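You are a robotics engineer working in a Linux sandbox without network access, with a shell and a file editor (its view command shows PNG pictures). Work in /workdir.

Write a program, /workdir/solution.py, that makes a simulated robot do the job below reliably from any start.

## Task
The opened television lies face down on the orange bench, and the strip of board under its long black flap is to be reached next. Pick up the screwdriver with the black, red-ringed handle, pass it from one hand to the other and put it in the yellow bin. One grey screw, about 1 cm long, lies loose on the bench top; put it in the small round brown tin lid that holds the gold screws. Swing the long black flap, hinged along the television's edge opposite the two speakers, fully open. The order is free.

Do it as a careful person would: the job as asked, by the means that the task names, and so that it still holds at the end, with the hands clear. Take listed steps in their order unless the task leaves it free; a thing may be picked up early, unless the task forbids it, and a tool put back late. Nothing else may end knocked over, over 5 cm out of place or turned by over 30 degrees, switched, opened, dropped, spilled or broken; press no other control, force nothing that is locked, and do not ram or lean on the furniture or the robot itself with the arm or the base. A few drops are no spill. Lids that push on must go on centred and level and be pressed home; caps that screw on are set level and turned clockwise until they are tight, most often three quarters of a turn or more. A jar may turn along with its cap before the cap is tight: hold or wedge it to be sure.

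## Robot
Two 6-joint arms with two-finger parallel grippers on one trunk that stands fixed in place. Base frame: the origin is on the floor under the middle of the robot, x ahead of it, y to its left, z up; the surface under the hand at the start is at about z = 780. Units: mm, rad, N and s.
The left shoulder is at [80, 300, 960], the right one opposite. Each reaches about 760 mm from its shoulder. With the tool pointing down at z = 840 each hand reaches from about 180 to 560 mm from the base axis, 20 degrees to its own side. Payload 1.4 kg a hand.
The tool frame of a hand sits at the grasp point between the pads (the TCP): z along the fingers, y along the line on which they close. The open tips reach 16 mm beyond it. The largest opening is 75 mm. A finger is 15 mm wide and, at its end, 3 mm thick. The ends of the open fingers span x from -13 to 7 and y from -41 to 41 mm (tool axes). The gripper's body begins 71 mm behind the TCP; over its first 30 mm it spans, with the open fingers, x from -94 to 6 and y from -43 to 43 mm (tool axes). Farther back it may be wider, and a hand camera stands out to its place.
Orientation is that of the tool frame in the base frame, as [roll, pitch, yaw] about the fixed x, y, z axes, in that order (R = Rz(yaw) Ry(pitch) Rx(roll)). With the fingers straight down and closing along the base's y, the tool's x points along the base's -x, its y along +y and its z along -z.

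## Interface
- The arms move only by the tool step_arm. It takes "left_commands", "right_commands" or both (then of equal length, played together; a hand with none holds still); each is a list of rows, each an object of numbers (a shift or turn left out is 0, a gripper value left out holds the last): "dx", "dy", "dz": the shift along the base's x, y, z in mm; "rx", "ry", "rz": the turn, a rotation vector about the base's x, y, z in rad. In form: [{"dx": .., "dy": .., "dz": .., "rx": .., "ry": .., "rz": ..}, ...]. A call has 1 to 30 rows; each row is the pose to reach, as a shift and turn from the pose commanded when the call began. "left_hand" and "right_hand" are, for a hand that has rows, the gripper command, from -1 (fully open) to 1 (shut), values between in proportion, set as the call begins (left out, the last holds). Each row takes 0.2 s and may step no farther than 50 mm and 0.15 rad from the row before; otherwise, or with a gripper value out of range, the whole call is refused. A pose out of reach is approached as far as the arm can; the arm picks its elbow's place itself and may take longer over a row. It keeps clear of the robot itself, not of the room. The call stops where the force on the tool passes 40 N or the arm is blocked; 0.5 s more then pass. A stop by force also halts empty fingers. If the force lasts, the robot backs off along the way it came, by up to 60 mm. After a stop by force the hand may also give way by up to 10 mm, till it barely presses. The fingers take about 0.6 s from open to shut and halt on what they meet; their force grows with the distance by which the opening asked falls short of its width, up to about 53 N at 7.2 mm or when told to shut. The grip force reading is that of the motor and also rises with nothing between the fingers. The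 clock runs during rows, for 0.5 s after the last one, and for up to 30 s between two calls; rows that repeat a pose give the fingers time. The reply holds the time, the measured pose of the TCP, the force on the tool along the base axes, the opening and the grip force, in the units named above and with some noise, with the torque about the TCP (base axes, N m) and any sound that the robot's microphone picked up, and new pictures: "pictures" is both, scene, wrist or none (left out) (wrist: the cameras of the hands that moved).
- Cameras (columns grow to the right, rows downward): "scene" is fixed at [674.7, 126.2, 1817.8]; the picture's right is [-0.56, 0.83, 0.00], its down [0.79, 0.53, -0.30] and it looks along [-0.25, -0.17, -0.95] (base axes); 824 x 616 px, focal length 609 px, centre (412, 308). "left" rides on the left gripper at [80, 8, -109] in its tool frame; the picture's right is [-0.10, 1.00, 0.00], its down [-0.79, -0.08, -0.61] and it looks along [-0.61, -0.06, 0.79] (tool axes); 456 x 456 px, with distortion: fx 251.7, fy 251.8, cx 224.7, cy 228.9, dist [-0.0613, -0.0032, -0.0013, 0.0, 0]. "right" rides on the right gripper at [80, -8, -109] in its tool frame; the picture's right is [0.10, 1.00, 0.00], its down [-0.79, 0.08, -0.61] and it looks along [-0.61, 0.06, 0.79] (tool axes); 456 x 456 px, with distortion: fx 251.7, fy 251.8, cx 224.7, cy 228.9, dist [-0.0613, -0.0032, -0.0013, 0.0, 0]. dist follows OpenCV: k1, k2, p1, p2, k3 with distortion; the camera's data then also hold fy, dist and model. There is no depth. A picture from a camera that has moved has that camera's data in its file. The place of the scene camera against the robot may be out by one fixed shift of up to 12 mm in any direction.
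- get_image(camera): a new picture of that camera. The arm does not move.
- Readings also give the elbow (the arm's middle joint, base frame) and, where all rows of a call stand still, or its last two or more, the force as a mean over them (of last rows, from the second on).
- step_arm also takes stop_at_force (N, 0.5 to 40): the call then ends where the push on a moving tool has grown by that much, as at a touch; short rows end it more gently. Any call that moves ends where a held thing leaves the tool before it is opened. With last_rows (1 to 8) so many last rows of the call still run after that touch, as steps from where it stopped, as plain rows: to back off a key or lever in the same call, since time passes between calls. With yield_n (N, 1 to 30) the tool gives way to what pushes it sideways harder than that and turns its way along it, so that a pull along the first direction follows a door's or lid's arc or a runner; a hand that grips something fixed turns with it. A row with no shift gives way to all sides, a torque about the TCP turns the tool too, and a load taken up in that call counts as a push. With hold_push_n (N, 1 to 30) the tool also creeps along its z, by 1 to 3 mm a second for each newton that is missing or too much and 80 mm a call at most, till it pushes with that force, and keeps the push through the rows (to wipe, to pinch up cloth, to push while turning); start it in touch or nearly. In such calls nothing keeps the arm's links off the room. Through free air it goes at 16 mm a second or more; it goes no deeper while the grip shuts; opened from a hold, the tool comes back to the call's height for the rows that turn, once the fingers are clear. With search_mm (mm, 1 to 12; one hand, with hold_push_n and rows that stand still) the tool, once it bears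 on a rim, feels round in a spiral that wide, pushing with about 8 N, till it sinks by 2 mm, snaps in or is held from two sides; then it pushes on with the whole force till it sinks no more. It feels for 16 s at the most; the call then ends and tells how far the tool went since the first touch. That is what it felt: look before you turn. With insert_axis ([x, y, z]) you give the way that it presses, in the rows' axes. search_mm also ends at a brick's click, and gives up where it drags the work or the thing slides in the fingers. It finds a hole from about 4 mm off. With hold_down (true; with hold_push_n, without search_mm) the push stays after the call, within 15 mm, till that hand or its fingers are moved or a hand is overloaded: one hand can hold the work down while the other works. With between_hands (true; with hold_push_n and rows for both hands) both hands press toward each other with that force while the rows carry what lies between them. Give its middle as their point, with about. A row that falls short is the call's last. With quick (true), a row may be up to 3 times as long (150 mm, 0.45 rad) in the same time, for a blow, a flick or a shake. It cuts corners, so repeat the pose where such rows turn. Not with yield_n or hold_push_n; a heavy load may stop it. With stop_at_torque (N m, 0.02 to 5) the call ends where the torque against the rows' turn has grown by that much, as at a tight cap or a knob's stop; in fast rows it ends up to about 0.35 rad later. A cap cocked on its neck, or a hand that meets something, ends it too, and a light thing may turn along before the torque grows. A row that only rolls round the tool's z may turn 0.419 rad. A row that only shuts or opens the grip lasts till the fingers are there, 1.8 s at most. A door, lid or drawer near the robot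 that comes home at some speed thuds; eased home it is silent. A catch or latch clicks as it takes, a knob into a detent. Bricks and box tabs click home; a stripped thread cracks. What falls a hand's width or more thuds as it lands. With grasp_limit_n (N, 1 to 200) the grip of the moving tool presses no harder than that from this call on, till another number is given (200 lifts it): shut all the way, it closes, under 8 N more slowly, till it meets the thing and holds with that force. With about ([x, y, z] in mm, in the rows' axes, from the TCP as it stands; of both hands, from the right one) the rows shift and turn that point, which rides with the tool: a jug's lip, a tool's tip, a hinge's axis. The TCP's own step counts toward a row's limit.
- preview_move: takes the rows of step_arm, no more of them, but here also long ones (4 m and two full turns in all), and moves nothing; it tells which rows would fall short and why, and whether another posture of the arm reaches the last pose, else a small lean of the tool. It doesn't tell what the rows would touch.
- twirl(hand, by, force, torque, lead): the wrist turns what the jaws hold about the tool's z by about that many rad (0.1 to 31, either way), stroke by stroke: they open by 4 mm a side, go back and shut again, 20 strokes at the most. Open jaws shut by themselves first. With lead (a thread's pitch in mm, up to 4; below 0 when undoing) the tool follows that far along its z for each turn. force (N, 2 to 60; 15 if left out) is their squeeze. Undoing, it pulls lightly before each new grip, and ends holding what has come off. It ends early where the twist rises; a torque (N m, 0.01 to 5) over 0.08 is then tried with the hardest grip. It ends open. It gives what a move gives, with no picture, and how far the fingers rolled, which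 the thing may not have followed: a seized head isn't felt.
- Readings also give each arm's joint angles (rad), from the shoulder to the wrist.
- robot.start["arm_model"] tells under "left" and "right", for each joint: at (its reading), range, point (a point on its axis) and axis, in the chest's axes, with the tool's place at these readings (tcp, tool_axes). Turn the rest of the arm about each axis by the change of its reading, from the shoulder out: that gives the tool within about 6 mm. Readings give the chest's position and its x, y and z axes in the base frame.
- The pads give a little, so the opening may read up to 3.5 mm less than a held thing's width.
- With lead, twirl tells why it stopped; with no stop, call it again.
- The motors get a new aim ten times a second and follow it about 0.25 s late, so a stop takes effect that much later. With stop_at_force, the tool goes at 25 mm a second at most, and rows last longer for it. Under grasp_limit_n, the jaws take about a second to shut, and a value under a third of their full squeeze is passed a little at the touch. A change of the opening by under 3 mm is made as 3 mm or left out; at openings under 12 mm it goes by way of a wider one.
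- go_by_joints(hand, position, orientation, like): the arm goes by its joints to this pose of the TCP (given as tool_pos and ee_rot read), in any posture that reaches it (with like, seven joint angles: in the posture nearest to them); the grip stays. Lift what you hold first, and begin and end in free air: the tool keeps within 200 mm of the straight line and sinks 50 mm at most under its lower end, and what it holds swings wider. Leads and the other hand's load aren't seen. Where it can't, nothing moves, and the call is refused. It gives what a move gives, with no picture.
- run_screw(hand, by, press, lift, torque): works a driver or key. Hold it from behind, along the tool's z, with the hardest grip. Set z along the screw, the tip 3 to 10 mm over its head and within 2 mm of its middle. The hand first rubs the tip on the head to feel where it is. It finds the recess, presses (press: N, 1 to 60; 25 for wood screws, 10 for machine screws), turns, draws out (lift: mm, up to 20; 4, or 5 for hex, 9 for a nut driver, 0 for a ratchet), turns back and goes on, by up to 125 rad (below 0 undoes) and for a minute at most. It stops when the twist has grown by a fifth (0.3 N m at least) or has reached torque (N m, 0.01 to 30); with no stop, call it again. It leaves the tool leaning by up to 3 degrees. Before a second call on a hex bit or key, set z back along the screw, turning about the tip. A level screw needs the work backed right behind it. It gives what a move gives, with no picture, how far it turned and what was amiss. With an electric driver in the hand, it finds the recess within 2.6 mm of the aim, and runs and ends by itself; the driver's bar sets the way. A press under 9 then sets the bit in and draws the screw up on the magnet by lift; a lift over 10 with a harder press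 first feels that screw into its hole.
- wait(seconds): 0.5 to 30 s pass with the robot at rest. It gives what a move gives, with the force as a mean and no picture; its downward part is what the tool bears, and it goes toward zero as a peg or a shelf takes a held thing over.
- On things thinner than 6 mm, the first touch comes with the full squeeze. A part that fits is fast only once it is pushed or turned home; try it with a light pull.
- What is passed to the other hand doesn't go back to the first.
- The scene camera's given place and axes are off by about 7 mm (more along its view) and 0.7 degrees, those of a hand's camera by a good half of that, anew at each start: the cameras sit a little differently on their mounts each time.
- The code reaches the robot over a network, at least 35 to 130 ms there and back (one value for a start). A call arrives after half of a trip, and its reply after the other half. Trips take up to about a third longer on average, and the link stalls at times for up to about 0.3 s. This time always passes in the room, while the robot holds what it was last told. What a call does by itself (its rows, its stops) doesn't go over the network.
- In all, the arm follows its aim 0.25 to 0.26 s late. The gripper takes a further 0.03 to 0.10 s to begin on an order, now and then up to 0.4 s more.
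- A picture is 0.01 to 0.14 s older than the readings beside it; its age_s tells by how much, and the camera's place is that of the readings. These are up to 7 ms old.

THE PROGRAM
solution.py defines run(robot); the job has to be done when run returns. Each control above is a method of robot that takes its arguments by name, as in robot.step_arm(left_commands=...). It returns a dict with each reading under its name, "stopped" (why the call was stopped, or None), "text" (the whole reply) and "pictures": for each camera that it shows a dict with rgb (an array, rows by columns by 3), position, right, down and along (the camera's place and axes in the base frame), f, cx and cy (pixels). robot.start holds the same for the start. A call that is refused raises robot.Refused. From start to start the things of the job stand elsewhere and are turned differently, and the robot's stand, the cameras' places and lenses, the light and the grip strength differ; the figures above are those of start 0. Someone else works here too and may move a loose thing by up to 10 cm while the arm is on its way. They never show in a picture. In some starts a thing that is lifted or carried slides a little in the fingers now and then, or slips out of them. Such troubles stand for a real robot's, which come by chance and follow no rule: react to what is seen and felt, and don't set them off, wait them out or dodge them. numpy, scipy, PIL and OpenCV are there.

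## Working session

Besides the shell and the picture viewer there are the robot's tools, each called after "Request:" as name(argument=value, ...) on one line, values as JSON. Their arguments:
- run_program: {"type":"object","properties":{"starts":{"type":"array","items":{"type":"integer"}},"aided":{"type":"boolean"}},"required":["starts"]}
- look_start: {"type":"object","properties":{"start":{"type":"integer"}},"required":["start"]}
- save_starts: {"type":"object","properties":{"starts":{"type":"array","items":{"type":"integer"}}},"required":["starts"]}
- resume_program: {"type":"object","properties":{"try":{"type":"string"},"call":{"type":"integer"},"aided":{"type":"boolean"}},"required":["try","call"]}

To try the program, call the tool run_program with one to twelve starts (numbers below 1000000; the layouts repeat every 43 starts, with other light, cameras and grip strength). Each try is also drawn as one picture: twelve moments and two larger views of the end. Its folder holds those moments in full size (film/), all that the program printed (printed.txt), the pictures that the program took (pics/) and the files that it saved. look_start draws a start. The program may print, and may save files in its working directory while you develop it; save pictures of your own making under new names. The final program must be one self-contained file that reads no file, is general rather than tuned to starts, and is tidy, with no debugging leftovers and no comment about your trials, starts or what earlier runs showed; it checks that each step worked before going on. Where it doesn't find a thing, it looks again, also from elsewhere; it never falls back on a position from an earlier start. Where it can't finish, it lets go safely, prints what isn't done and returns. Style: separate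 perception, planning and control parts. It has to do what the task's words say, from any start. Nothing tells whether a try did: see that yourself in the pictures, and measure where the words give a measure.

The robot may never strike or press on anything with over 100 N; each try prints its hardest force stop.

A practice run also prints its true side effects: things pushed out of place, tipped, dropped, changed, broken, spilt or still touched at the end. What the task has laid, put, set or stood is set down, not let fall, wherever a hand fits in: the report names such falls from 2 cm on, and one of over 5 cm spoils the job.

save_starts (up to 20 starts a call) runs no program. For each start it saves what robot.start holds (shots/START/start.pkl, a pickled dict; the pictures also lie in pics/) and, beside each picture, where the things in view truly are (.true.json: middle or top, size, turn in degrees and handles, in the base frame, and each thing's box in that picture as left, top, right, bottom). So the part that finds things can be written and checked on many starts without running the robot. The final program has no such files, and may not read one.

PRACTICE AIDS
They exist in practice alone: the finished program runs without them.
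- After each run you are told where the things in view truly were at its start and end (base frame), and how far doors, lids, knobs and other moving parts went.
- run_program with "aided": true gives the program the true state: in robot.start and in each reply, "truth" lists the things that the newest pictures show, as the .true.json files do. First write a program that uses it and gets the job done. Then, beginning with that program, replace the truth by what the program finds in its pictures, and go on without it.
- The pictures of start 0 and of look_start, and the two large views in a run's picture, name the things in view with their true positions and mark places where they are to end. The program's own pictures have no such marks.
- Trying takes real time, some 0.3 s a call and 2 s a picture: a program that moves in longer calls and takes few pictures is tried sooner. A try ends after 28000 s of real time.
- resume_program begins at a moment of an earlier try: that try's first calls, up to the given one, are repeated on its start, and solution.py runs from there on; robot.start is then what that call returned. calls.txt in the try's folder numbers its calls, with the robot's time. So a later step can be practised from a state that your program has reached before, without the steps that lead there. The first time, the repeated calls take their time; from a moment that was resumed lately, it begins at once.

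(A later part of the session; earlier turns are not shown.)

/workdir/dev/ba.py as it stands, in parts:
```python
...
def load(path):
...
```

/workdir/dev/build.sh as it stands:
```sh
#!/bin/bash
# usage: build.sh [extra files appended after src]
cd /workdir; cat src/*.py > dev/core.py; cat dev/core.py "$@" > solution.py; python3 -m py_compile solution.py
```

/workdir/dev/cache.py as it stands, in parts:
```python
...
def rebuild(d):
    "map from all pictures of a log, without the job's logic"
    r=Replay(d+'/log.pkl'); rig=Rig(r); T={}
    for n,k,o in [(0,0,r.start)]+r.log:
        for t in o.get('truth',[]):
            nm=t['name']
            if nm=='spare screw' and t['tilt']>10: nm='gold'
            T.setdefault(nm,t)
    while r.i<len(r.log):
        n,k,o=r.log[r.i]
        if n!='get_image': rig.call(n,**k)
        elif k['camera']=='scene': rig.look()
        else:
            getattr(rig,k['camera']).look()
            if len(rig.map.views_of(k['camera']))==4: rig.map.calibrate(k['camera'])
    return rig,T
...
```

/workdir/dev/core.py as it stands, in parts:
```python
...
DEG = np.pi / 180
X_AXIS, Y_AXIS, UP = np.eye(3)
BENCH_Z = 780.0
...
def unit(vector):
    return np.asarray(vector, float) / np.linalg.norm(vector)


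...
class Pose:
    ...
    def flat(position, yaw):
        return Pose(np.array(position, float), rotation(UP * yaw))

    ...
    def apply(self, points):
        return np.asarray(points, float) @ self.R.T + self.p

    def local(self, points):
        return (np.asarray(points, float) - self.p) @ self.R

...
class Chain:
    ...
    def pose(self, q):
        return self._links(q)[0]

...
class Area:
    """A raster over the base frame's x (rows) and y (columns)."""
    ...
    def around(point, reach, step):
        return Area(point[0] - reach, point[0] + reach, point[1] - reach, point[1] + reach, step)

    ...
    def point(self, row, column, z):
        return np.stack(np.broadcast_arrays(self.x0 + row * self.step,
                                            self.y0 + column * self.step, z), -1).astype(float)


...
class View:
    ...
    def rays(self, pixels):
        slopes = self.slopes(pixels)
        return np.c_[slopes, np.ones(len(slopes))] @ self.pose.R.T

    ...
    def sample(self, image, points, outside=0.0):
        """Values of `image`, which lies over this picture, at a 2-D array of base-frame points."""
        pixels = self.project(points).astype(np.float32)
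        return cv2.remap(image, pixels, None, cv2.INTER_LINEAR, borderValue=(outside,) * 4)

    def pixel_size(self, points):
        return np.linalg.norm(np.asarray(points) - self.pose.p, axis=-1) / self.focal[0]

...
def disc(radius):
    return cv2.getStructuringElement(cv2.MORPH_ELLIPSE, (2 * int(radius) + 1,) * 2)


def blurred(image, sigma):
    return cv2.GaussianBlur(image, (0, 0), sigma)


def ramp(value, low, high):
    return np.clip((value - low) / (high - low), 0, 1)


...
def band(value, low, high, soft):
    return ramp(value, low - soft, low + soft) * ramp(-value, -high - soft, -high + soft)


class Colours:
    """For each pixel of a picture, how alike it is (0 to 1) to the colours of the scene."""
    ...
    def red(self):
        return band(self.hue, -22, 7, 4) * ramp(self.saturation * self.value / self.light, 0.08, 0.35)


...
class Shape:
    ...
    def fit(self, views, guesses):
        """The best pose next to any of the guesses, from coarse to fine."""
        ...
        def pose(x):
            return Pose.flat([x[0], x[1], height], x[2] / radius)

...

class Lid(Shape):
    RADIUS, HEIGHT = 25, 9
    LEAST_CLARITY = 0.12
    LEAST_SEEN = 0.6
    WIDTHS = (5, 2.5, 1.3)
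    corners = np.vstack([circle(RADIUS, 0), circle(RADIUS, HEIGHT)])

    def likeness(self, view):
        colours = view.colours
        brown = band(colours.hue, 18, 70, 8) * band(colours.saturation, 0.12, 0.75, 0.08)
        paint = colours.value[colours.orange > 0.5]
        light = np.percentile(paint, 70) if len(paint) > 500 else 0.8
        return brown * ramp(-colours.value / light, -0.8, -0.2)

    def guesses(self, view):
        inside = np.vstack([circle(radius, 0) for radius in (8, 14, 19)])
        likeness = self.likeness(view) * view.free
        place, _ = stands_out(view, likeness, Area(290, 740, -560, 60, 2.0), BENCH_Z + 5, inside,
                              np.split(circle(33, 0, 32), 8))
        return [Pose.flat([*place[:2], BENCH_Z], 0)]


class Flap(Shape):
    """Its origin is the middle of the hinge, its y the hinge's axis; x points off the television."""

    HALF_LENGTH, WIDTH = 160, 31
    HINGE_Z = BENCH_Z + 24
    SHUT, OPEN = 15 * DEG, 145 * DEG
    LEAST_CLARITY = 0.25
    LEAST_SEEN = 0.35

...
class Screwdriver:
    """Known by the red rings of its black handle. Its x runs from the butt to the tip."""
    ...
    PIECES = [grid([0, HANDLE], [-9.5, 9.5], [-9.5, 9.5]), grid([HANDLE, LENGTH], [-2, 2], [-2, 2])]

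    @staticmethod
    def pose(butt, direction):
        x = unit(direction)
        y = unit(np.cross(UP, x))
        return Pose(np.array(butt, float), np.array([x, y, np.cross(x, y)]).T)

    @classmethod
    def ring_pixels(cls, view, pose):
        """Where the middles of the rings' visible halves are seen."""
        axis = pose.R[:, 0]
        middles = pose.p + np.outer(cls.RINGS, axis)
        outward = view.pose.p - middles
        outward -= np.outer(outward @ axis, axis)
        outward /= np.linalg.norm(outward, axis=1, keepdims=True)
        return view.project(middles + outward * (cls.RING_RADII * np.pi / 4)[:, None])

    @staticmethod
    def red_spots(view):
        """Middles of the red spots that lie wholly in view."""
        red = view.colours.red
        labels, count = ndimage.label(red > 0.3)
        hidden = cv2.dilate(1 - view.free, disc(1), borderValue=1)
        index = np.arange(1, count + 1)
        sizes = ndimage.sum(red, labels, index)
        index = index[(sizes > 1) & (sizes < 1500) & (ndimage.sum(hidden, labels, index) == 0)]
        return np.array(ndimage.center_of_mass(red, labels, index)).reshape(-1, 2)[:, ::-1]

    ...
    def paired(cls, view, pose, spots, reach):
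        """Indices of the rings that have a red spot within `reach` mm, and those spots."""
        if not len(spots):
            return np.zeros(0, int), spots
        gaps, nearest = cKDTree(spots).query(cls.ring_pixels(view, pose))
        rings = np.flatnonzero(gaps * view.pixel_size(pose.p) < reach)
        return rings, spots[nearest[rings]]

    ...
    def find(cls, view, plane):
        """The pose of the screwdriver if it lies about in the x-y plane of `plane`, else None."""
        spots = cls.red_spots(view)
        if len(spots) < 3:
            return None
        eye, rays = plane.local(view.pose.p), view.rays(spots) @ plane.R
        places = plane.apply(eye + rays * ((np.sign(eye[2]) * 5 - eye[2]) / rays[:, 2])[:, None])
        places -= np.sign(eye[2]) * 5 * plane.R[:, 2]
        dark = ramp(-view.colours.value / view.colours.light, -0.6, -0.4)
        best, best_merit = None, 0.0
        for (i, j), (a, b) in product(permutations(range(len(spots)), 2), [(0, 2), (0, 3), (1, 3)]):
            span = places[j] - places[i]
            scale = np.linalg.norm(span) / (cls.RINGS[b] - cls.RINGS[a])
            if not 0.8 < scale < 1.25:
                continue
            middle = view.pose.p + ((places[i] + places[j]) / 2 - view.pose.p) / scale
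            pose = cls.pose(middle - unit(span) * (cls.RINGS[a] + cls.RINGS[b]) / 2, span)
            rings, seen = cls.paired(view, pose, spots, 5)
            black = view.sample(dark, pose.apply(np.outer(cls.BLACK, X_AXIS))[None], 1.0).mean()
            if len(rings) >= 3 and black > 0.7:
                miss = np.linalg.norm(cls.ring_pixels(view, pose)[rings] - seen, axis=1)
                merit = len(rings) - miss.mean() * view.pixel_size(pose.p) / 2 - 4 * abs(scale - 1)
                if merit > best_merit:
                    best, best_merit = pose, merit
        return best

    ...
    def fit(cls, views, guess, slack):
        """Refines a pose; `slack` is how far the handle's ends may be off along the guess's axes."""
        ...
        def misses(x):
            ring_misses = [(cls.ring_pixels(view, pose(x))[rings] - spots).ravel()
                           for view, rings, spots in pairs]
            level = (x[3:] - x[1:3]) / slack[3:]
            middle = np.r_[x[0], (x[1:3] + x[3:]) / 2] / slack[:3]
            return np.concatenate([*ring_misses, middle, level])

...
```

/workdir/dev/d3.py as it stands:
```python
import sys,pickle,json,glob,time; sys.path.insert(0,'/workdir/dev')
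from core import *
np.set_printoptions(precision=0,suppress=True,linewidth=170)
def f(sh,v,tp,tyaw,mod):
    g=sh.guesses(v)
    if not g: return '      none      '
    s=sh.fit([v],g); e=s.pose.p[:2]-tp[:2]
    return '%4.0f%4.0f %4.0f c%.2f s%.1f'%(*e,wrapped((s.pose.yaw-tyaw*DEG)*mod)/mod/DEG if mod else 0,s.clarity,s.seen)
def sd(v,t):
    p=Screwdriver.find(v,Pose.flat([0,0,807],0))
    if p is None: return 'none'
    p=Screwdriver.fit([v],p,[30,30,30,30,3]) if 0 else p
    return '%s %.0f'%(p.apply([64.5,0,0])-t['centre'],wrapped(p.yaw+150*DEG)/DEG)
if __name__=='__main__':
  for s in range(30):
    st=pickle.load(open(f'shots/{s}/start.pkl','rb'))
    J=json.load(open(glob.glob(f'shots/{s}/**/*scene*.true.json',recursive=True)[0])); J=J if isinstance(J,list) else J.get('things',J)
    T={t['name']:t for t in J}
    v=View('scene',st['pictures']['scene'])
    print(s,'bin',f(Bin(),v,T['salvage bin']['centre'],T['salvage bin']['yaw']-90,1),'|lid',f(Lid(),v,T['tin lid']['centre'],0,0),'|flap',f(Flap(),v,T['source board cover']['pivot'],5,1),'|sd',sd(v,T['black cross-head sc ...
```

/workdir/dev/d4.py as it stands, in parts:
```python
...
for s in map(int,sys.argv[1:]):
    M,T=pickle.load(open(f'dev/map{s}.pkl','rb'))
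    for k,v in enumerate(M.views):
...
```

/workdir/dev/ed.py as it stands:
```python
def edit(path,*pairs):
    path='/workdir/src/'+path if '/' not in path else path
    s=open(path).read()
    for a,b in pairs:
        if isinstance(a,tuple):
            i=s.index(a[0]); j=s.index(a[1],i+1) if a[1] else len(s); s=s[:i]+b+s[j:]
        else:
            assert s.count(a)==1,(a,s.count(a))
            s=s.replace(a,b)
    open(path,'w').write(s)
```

View /workdir/v/m.png

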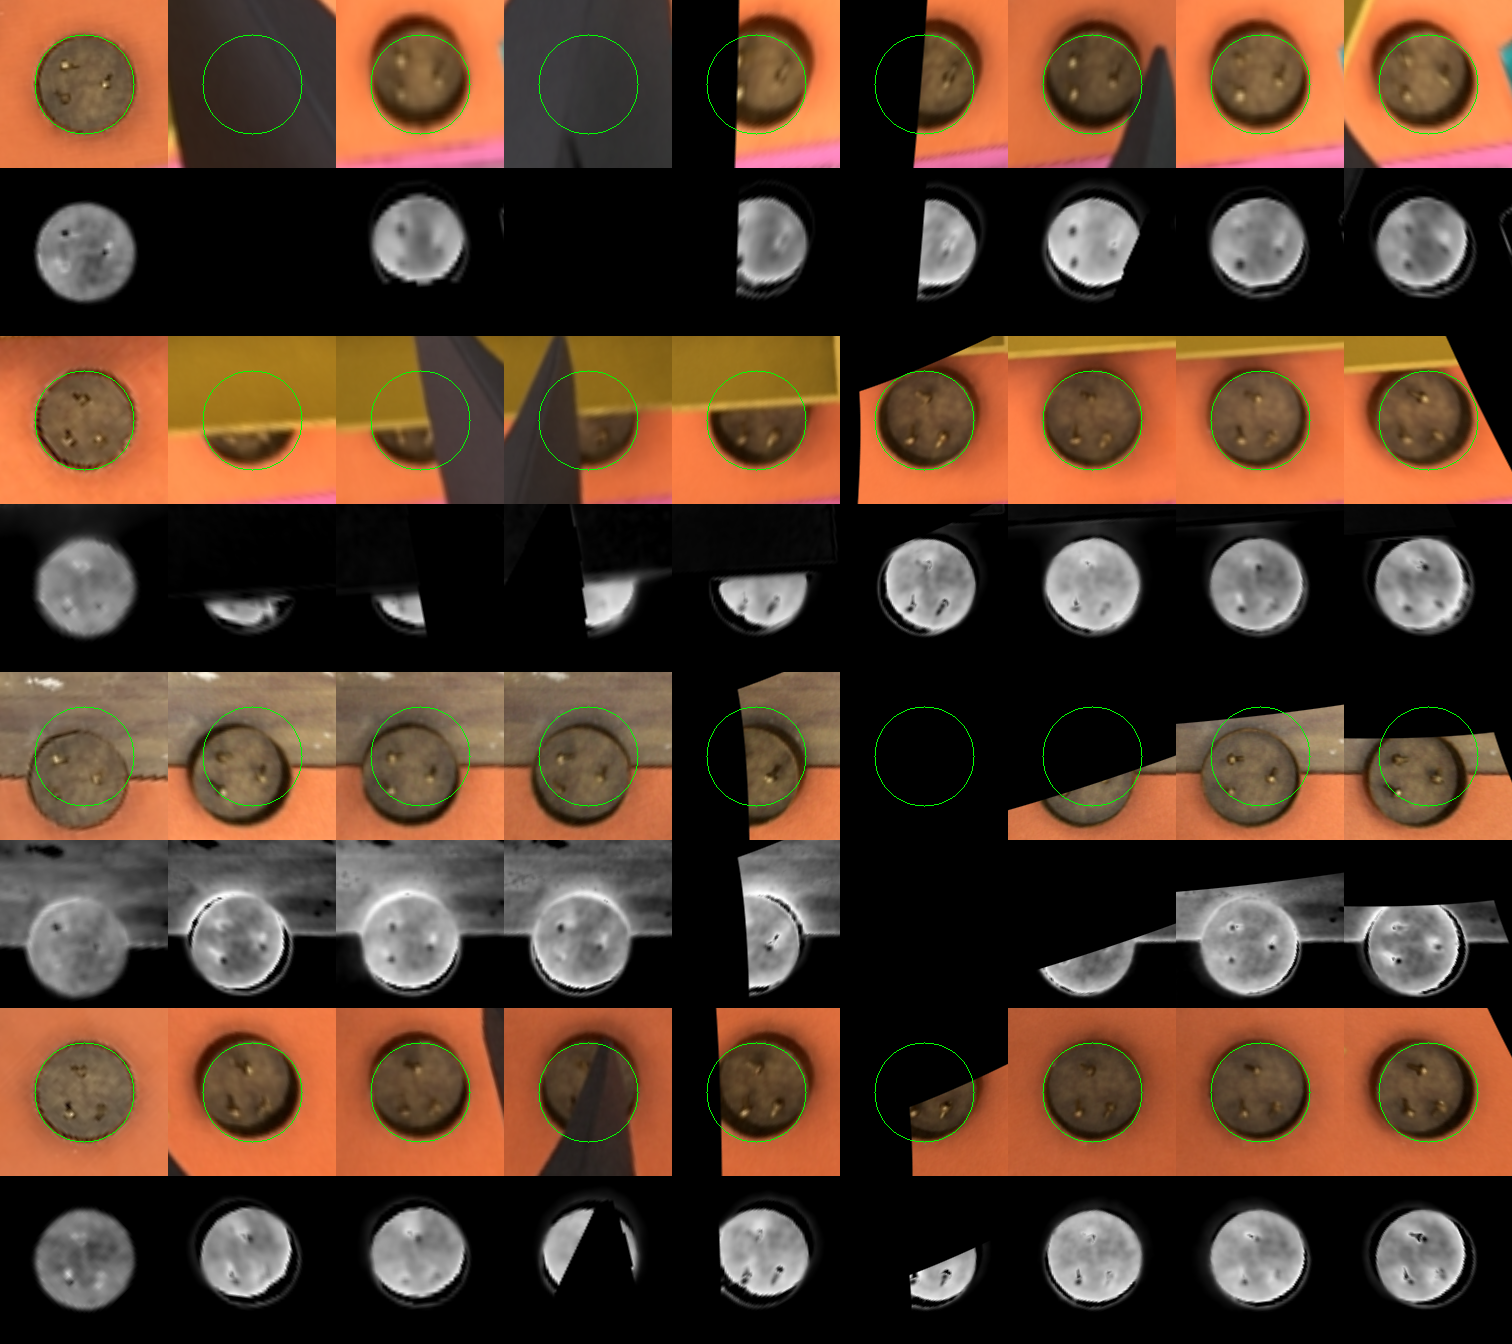

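```bash
cd /workdir && python3 - <<'E'
import sys; sys.path.insert(0,'dev')
from ed import edit
edit('c_things.py',(('class Lid(Shape):','class Flap(Shape):'),'''class Lid:
    """Known by the two circles of its rim and its floor; on bare wood its colour tells little."""

    RADIUS, HEIGHT = 25, 9
    FLOOR_Z = BENCH_Z + 1
    RANGE = Area(290, 760, -580, 80, 1.25)
    LEAST_ROUNDNESS = 0.25

    @classmethod
    def roundness(cls, view, area, z, radius):
        """For each place, how well the edges in the plane `z` follow a circle about it."""
        points = area.points(z)
        image = view.sample(np.log(view.rgb.astype(np.float32) + 15), points)
        down, across = np.gradient(blurred(image, 0.7), area.step, axis=(0, 1))
        edges = ((down + 1j * across) ** 2).sum(2) / ((down ** 2 + across ** 2).sum(2) + 0.06 ** 2)
        edges *= cv2.erode(view.sample(view.free, points), disc(2))
        half = int((radius + 4) / area.step)
        x, y = np.mgrid[-half:half + 1, -half:half + 1] * area.step
        ring = np.exp(-(np.hypot(x, y) - radius) ** 2 / 2)
        kernel = ring / ring.sum() * np.exp(2j * np.arctan2(y, x))
        return sum(cv2.filter2D(part(edges), -1, part(kernel)) for part in (np.real, np.imag))

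    @classmethod
    def rate(cls, view, area):
        colours = view.colours
        brown = band(colours.hue, 15, 70, 5) * band(colours.saturation, 0.12, 0.85, 0.08)
        brown = blurred(view.sample(brown * (1 - colours.orange * (colours.hue < 22)),
                                    area.points(cls.FLOOR_Z)), 10 / area.step)
        rim = cls.roundness(view, area, BENCH_Z + cls.HEIGHT, cls.RADIUS - 0.5)
        floor = cls.roundness(view, area, cls.FLOOR_Z, cls.RADIUS - 0.5)
        return (rim + floor) / 2 * ramp(brown, 0.1, 0.4)

    @classmethod
    def find(cls, view, area=RANGE):
        """The middle of the lid's floor, or None."""
        for _ in range(2):
            rating = cls.rate(view, area)
            place = area.point(*np.unravel_index(rating.argmax(), rating.shape), cls.FLOOR_Z)
            area = Area.around(place, 40, 0.7)
        cls.last = rating.max()
        return place if rating.max() > cls.LEAST_ROUNDNESS else None


'''),
('''    def red_spots(view):
        """Middles of the red spots that lie wholly in view."""''','''    def red_spots(view):
        """Column, row and length of each red spot that lies wholly in view."""'''),
(('        return np.array(ndimage.center_of_mass(red, labels, index))','    @classmethod\n    def paired'),'''        boxes, spots = ndimage.find_objects(labels), []
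        for label in index:
            rows, columns = boxes[label - 1]
            m = cv2.moments(red[rows, columns] * (labels[rows, columns] == label))
            spread = np.linalg.eigvalsh([[m["mu20"], m["mu11"]], [m["mu11"], m["mu02"]]])[1]
            spots.append([columns.start + m["m10"] / m["m00"], rows.start + m["m01"] / m["m00"],
                          np.sqrt(12 * spread / m["m00"] + 1)])
        return np.reshape(spots, (-1, 3))

'''),
('cKDTree(spots).query','cKDTree(spots[:, :2]).query'),
('view.rays(spots) @','view.rays(spots[:, :2]) @'),
('''[rings] - seen, axis=1)
                merit = len(rings) - miss.mean() * view.pixel_size(pose.p) / 2 - 4 * abs(scale - 1)
''','''[rings] - seen[:, :2], axis=1)
                misshapen = np.std(np.log(seen[:, 2] / cls.RING_RADII[rings]))
                merit = (len(rings) - miss.mean() * view.pixel_size(pose.p) / 3
                         - 4 * abs(scale - 1) - 5 * misshapen)
'''),
('[rings] - spots).ravel()','[rings] - spots[:, :2]).ravel()'),
)
E
dev/build.sh; cat > dev/d2.py <<'E'
import sys,pickle,json,glob,time; sys.path.insert(0,'/workdir/dev')
from core import *
from d3 import sd
np.set_printoptions(precision=0,suppress=True,linewidth=200)
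Lid.LEAST_ROUNDNESS=0
rows=[]
S={6:[459,-211],9:[487,-163],16:[539,-104],25:[420,-12]}
for s in (1,3,7,8,9,15,16,25):
    M,T=pickle.load(open(f'dev/map{s}.pkl','rb'))
    for v in M.views: v.colours=Colours(v.rgb)
    t=time.process_time(); p=Lid.find(M.views[0]); off=p-T['tin lid']['centre']; print(s,off[:2],'%.2f %.1fs'%(Lid.last,time.process_time()-t),end=' ')
    for v in M.views[1:9]: print((Lid.find(v)-p)[:2],'%.2f'%Lid.last,end='')
    print('\n    ',[x for x in (sd(v,T['black cross-head screwdriver']) for v in M.views) if x!='none'])
    c=np.r_[S.get(s,T['spare screw']['centre'][:2] if 'spare screw' in T else 0),0]+off
    rows.append(np.hstack([v.sample(v.rgb,Area.around(c,24,.3).points(786))[:160,:160] for v in M.views[:9]]))
cv2.imwrite('v/m.png',np.vstack(rows)[...,::-1])
E
python3 dev/d2.py
```

```text
1 [11.  8.] 0.75 0.2s [-230.  -64.] 0.33[-2. -1.] 0.72[-230.   86.] 0.28[-2.  1.] 0.57[-1.  1.] 0.47[-1.  0.] 0.67[-1. -1.] 0.87[-1. -1.] 0.85Traceback (most recent call last):
  File "/workdir/dev/d2.py", line 13, in <module>
    print('\n    ',[x for x in (sd(v,T['black cross-head screwdriver']) for v in M.views) if x!='none'])
                               ^^^^^^^^^^^^^^^^^^^^^^^^^^^^^^^^^^^^^^^^^^^^^^^^^^^^^^^^^^
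  File "/workdir/dev/d2.py", line 13, in <genexpr>
    print('\n    ',[x for x in (sd(v,T['black cross-head screwdriver']) for v in M.views) if x!='none'])
                                ~~^^^^^^^^^^^^^^^^^^^^^^^^^^^^^^^^^^^^^
  File "/workdir/dev/d3.py", line 10, in sd
    p=Screwdriver.find(v,Pose.flat([0,0,807],0))
  File "/workdir/dev/core.py", line 913, in find
    spots = cls.red_spots(view)
  File "/workdir/dev/core.py", line 897, in red_spots
    spots.append([columns.start + m["m10"] / m["m00"], rows.start + m["m01"] / m["m00"],
                                  ~~~~~~~~~^~~~~~~~~~
ZeroDivisionError: float division by zero
```

View /workdir/v/m.png

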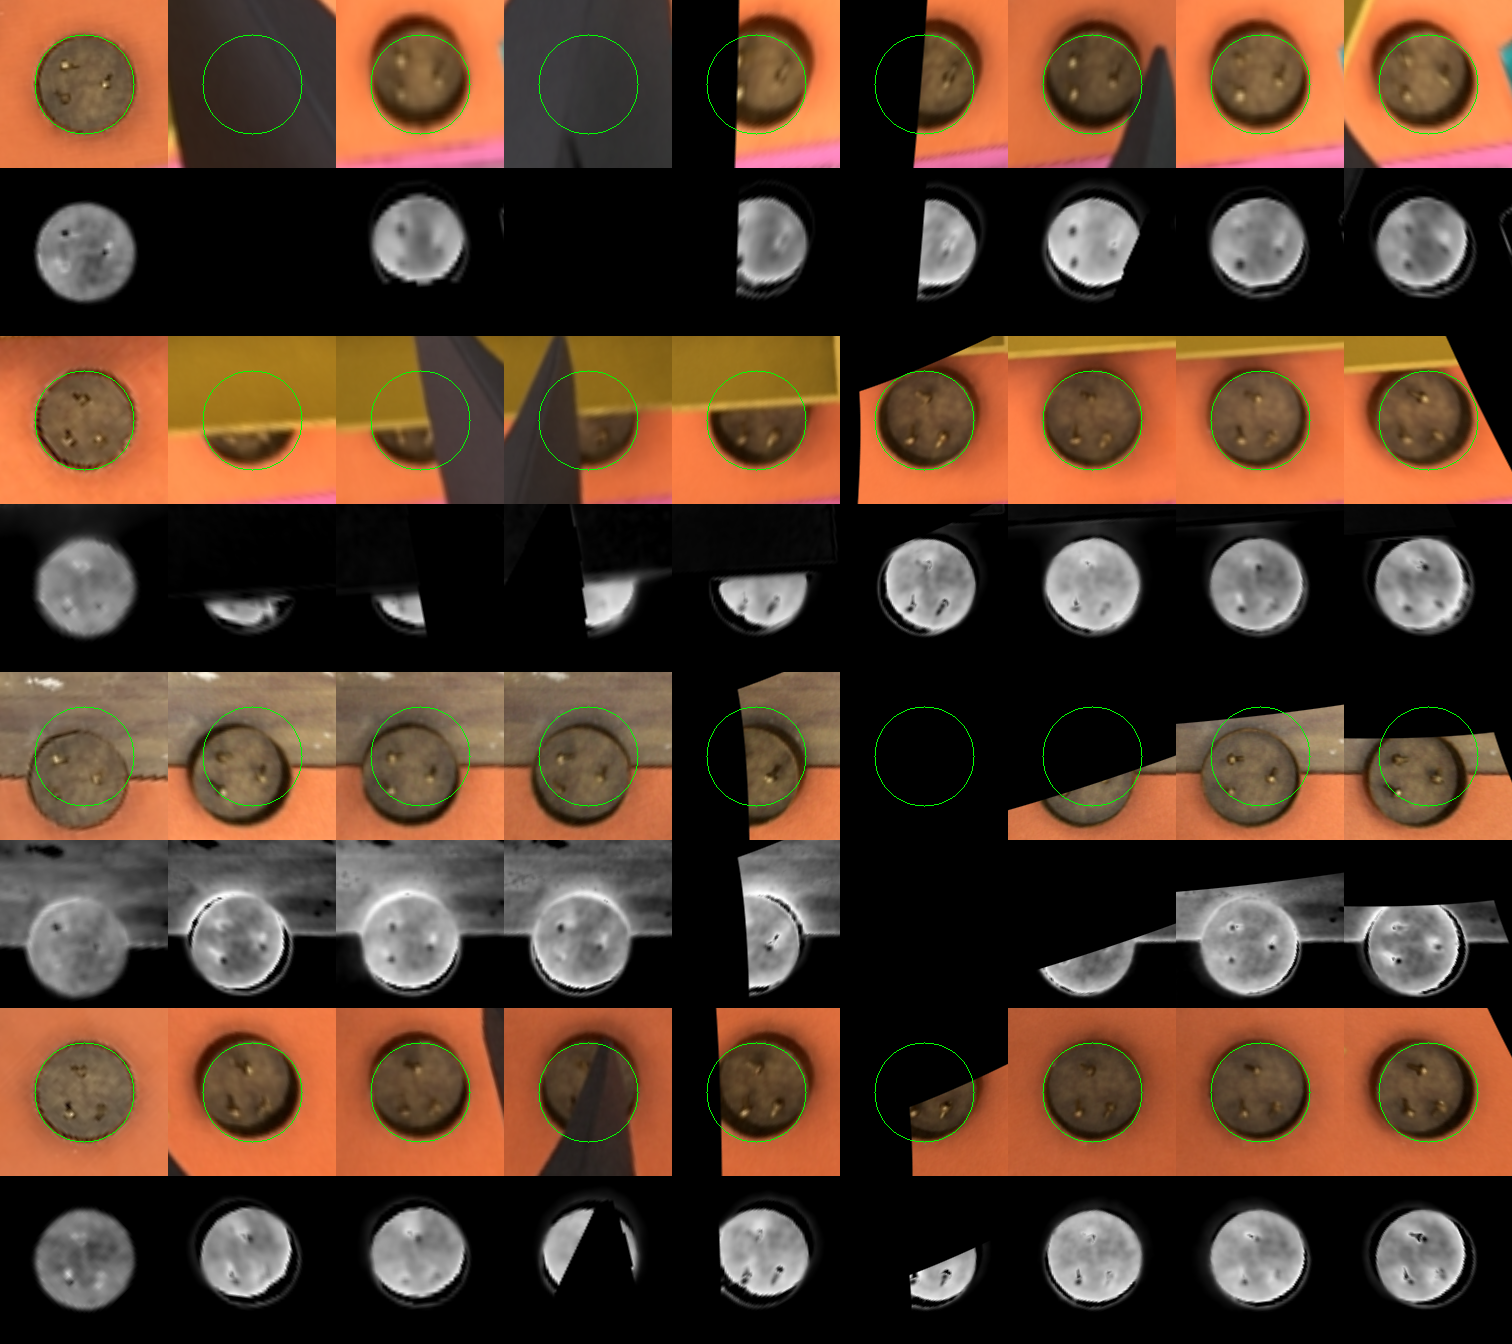

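```bash
cd /workdir && python3 - <<'E'
import sys; sys.path.insert(0,'dev')
from ed import edit
edit('c_things.py',(('        boxes, spots = ndimage.find_objects','        return np.reshape(spots'),'''        members, spots = ndimage.value_indices(labels, ignore_value=0), []
        for label in index:
            pixels, weights = np.array(members[label][::-1]), red[members[label]]
            spread = np.linalg.eigvalsh(np.cov(pixels, aweights=weights, bias=True))[1]
            spots.append([*np.average(pixels, 1, weights), np.sqrt(12 * spread + 1)])
'''))
E
dev/build.sh; python3 dev/d2.py
```

```text
1 [11.  8.] 0.75 0.3s [-230.  -64.] 0.33[-2. -1.] 0.72[-230.   86.] 0.28[-2.  1.] 0.57[-1.  1.] 0.47[-1.  0.] 0.67[-1. -1.] 0.87[-1. -1.] 0.85
     ['[  9.   8. -12.] 2', '[ -7. -21.  23.] 3', '[-0.  3. 14.] 1', '[ 6.  3. 10.] 2', '[ 5. -6. 15.] 3', '[37. 29. 10.] 180', '[ 8. 12.  0.] -3']
3 [-7.  1.] 0.65 0.2s [-2. -2.] 0.57[-2. -1.] 0.85[-46. -80.] 0.31[-2.  0.] 0.76[-1.  0.] 0.51[-1. -1.] 0.87[-0. -1.] 0.85[-0. -3.] 0.88
     ['[ -6.   1. -12.] 1', '[-12. -15.  13.] 2', '[-7. -6.  8.] 2', '[-8.  2. -2.] -3', '[26. 21.  5.] 178', '[-7. -0.  4.] 1']
7 [-2.  9.] 0.69 0.3s [-2. -1.] 0.87[-2.  0.] 0.85[-2.  1.] 0.47[-2.  2.] 0.70[-100.  183.] 0.17[-1.  1.] 0.83[-1.  0.] 0.86[-1. -1.] 0.87
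     ['[-6.  8.  7.] 2', '[-12.  -8.  16.] 3', '[-6.  4.  7.] 2', '[-8. 14. -0.] -3', '[-8. 12.  5.] 1', '[-7.  9.  5.] 1', '[-7. 12. -1.] -1']
8 [11. -4.] 0.67 0.2s [ 0. -1.] 0.83[ 0. -1.] 0.78[ 0. -1.] 0.80[0. 1.] 0.43[180. 276.] 0.16[ 2. -1.] 0.30[ 0. -1.] 0.81[ 1. -1.] 0.67
     ['[ 13.  -3. -12.] 0', '[  3. -29.  20.] 2', '[ 8. -8. 12.] 0', '[13. -7.  6.] 1', '[ 14. -14.  10.] 2', '[11.  1.  6.] -2', '[11. -2.  6.] -1']
9 [4. 9.] 0.81 0.2s [ 0. -1.] 0.33[-190.  -46.] 0.26[-1.  0.] 0.84[-1. -0.] 0.84[0. 1.] 0.40[-1.  0.] 0.86[ 1. -1.] 0.63[ -63. -216.] 0.20
     ['[-2.  5. 15.] 1', '[-6. -0. 14.] 2', '[-0. 12.  3.] -2', '[-5.  7. 10.] 1', '[-3.  3. 10.] 2', '[ 1. 11.  2.] -0']
15 [-9.  1.] 0.60 0.2s [-2. -1.] 0.45[-2. -1.] 0.84[-169.  141.] 0.22[-2.  1.] 0.41[ 35. 277.] 0.16[-1.  0.] 0.82[-1. -1.] 0.80[-1. -1.] 0.84
     ['[-7.  2. -4.] -0', '[-12.  -3.  10.] 0', '[-7. -1.  4.] 1', '[-7. -6.  6.] 1', '[-9.  4.  1.] -0', '[-8.  3.  2.] -0']
16 [ 8. -6.] 0.60 0.2s [-1. -2.] 0.75[-1. -2.] 0.84[-103.  203.] 0.21[-1.  0.] 0.83[0. 0.] 0.80[ 0. -1.] 0.84[ 0. -2.] 0.84[-1. -2.] 0.84
     ['[14. -6.  6.] -1', '[  4. -29.  19.] 2', '[ 13. -14.   9.] 1', '[12.  0.  0.] -3', '[ 9. -4.  9.] -0', '[12.  0.  1.] -2']
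25 [ -3. -10.] 0.62 0.2s [-137.  -89.] 0.22[-163.  128.] 0.22[-188.  191.] 0.22[-1.  1.] 0.34[-1.  2.] 0.75[-1.  0.] 0.79[-1. -1.] 0.84[-2. -2.] 0.82
     ['[ 6. -6. -4.] -1', '[37. -4. 12.] -179', '[  5. -15.   7.] 0', '[ 4. -5. -3.] -3', '[ 5. -7.  3.] -1', '[ 6. -9.  2.] -0']
```

View /workdir/v/m.png

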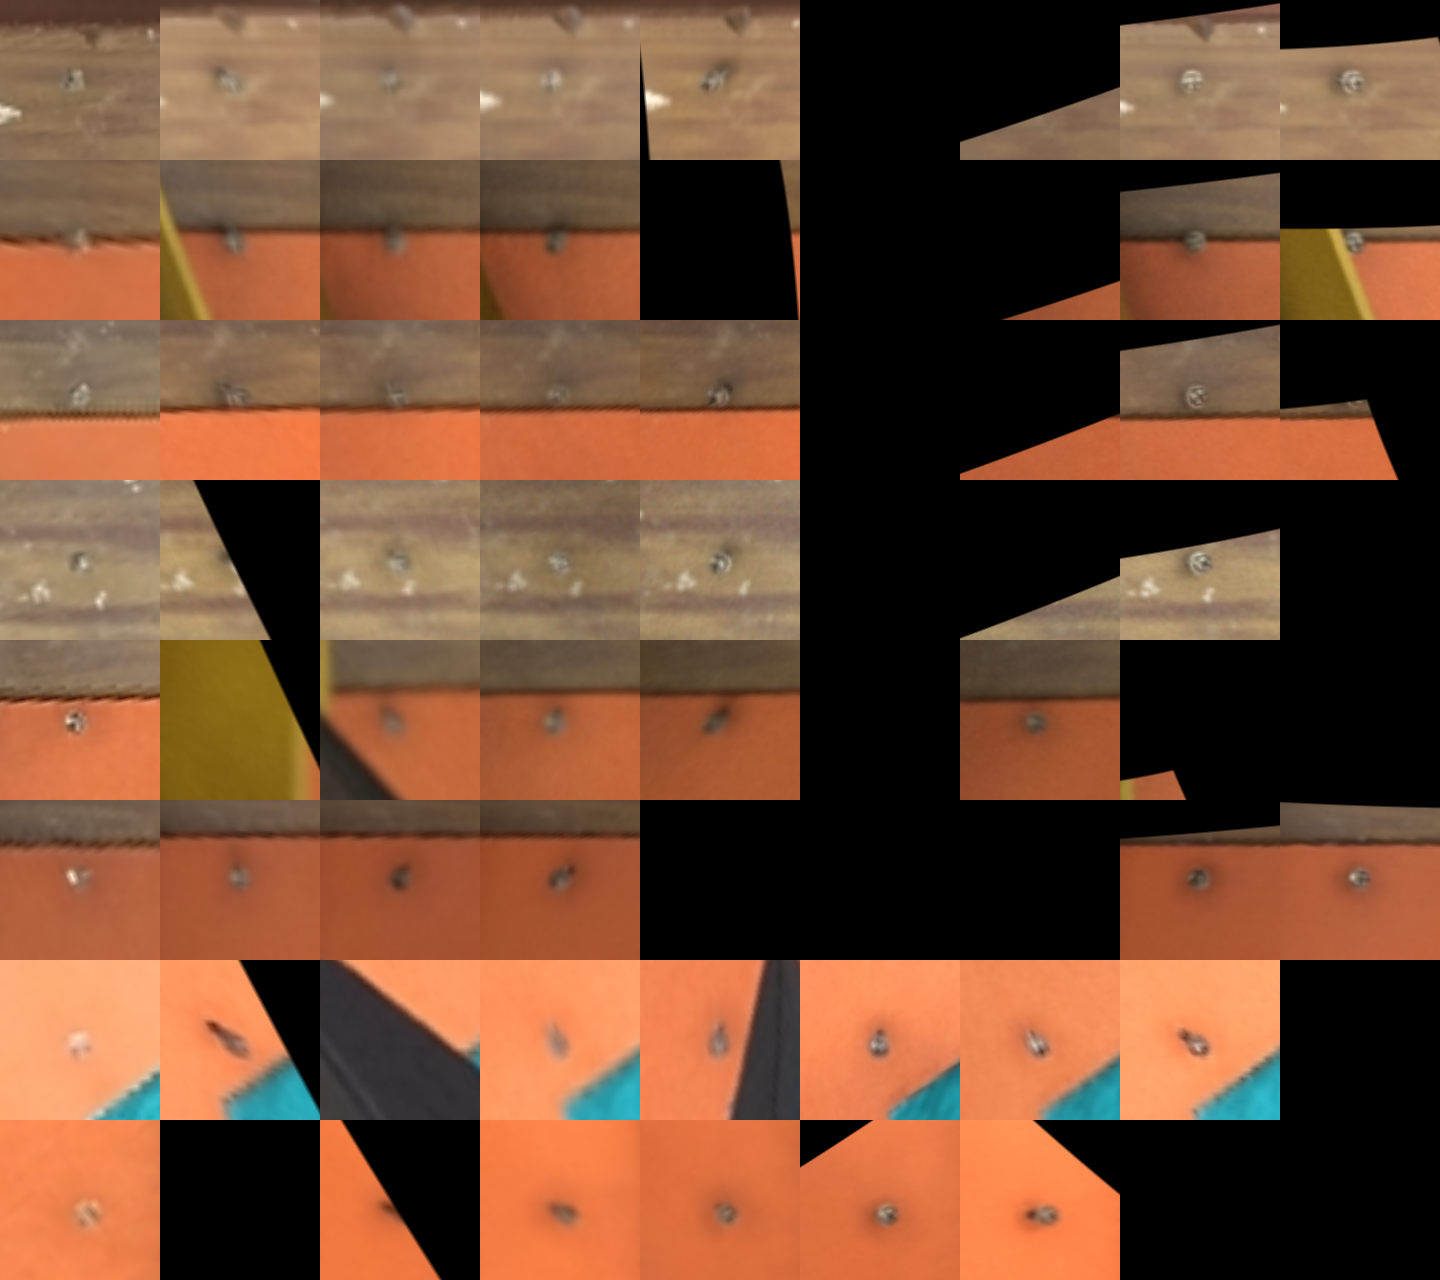

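```bash
cd /workdir && cat > dev/d5.py <<'E'
import sys,pickle,json,glob,time; sys.path.insert(0,'/workdir/dev')
from core import *
np.set_printoptions(precision=1,suppress=True,linewidth=200)
D=[]
for s in (1,3,7,8,9,15,16,25):
    M,T=pickle.load(open(f'dev/map{s}.pkl','rb'))
    for v in M.views: v.colours=Colours(v.rgb)
    p=Screwdriver.find(M.views[0],Pose.flat([0,0,807],0)); e=M.views[0].pose.p; k=(807-e[2])/(p.apply([45,0,0])[2]-e[2])
    c=e+(p.apply([45,0,0])-e)*k; p=Screwdriver.pose(c-45*p.R[:,0],p.R[:,0])
    V=M.views[1:]
    for _ in range(2): p=Screwdriver.fit(V,p,[30,30,30,30,30])
    D.append((V,p)); print(s,p.p,p.apply([89,0,0])[2].round(1),round(p.yaw/DEG,1))
    for v in V:
        r,sp=Screwdriver.paired(v,p,Screwdriver.red_spots(v),8)
        if len(r) and s in(1,3,25):
            px=Screwdriver.ring_pixels(v,p); d=unit(px[3]-px[0]); m=(sp[:,:2]-px[r])*v.pixel_size(p.p)
            print('   ',v.camera,np.round(p.local(v.pose.p)),r,'along',m@d,'lat',m@d[::-1]*0+m[:,0]*d[1]-m[:,1]*d[0],'w',sp[:,2]*v.pose.local(p.apply(np.outer(Screwdriver.RINGS[r],X_AXIS)))[:,2]/v.focal[0])
pickle.dump(D,open('/tmp/sd.pkl','wb'))
E
python3 dev/d5.py
```

```text
1 [551.9  27.2 811.2] 806.4 -148.9
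    right [343. 142. 239.] [0 1 2 3] along [0.7 0.7 0.7 0.4] lat [-0.8  0.   0.3 -0.2] w [14.8 13.8 11.7 12.1]
    right [237. -11. 226.] [0 1 2 3] along [ 0.5  0.4  0.4 -0.2] lat [-0.4 -0.1  0.1  0.3] w [13.7 13.  10.4 10. ]
    right [179.  34. 205.] [0 1 2 3] along [ 0.7  0.5  0.5 -0.1] lat [-0.5 -0.3 -0.  -0.1] w [14.3 13.6 10.7 10.4]
    right [214. 117. 212.] [0 1 2 3] along [0.5 0.4 0.4 0.1] lat [-1.6 -0.1 -0.  -0.6] w [14.8 14.9 11.6 11.5]
    left [  23. -292.  220.] [0 1] along [ 0.  -0.5] lat [ 1.  -0.2] w [12.9 13.7]
    left [ 150. -127.  205.] [0 3] along [ 0.3 -0.4] lat [1.2 0.6] w [12.6  9.9]
    left [154. -63. 173.] [0 2 3] along [ 0.3  0.3 -0.4] lat [ 0.4 -0.1  0.4] w [12.7 10.5 10.2]
    left [  12. -187.  180.] [0 1 2] along [-0.1 -0.4 -0.5] lat [ 0.4 -0.  -0. ] w [14.5 14.2 10.9]
    left [-182. -356.  118.] [0 1 2] along [-3.3 -0.8 -0.6] lat [0.1 0.9 0.4] w [12.2 10.8  7.8]
3 [485.9  69.3 810.5] 806.6 -149.5
    right [265. 133. 230.] [1 2 3] along [ 0.3  0.5 -0.2] lat [-0.1  0.2 -0.2] w [13.4 11.2 10.6]
    right [211.  57. 219.] [3] along [-0.] lat [0.] w [10.1]
    right [152.  95. 196.] [0 1 2 3] along [ 0.4  0.3  0.3 -0.2] lat [-1.  -0.1 -0.1 -0.6] w [15.1 14.3 10.8 10.3]
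    right [188. 182. 207.] [0 1] along [0.4 0.2] lat [-0.9 -0.2] w [15.8 14.7]
    left [  -8. -231.  230.] [0 1 2] along [ 0.2 -0.4 -0.4] lat [1.  0.2 0.2] w [13.3 13.6 10.2]
    left [116. -67. 210.] [0 1 2 3] along [ 0.7  0.2  0.2 -0.4] lat [ 2.3 -0.3 -0.3  0.4] w [ 8.5 13.  10.2  8.7]
    left [118.   6. 176.] [0 1 2 3] along [ 0.5  0.4  0.4 -0.3] lat [0.  0.1 0.4 0.2] w [11.  13.6 10.4  9.7]
    left [ -16. -123.  174.] [0 1] along [-0.3 -0.7] lat [-0.1 -0.1] w [15.5 13.7]
7 [486.2  79.8 811.2] 806.9 -148.9
8 [507.1  14.6 810.6] 806.2 -150.4
9 [544.1 127.4 811. ] 807.0 -148.8
15 [485.6  19.5 809.6] 806.0 -150.3
16 [506.7 114.7 810.3] 806.3 -150.8
25 [448.6 111.1 809.1] 805.8 -150.9
    right [243. 206. 230.] [0 1 2 3] along [0.1 0.1 0.2 0.3] lat [-0.5  0.   0.  -0.7] w [17.3 15.7 12.6 12.1]
    right [192. 135. 220.] [0 1 2 3] along [ 0.2  0.4  0.2 -0. ] lat [-0.3  0.   0.2 -0.2] w [16.8 15.5 12.  11.8]
    right [132. 173. 198.] [0 1] along [0.4 0.2] lat [-0.4 -0. ] w [17.4 15.5]
    left [ -14. -157.  214.] [0 1 2] along [-0.1 -0.4 -0.5] lat [0.6 0.5 0. ] w [16.2 14.  10.8]
    left [119.  11. 194.] [0 1 2 3] along [ 0.1  0.1  0.1 -0.4] lat [-0.1 -0.  -0.2  0.1] w [17.5 15.3 11.7 11.1]
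    left [112.  69. 166.] [0 1 2 3] along [ 0.2  0.2  0.2 -0.4] lat [0.3 0.  0.2 0. ] w [17.9 15.3 11.7 10.9]
```

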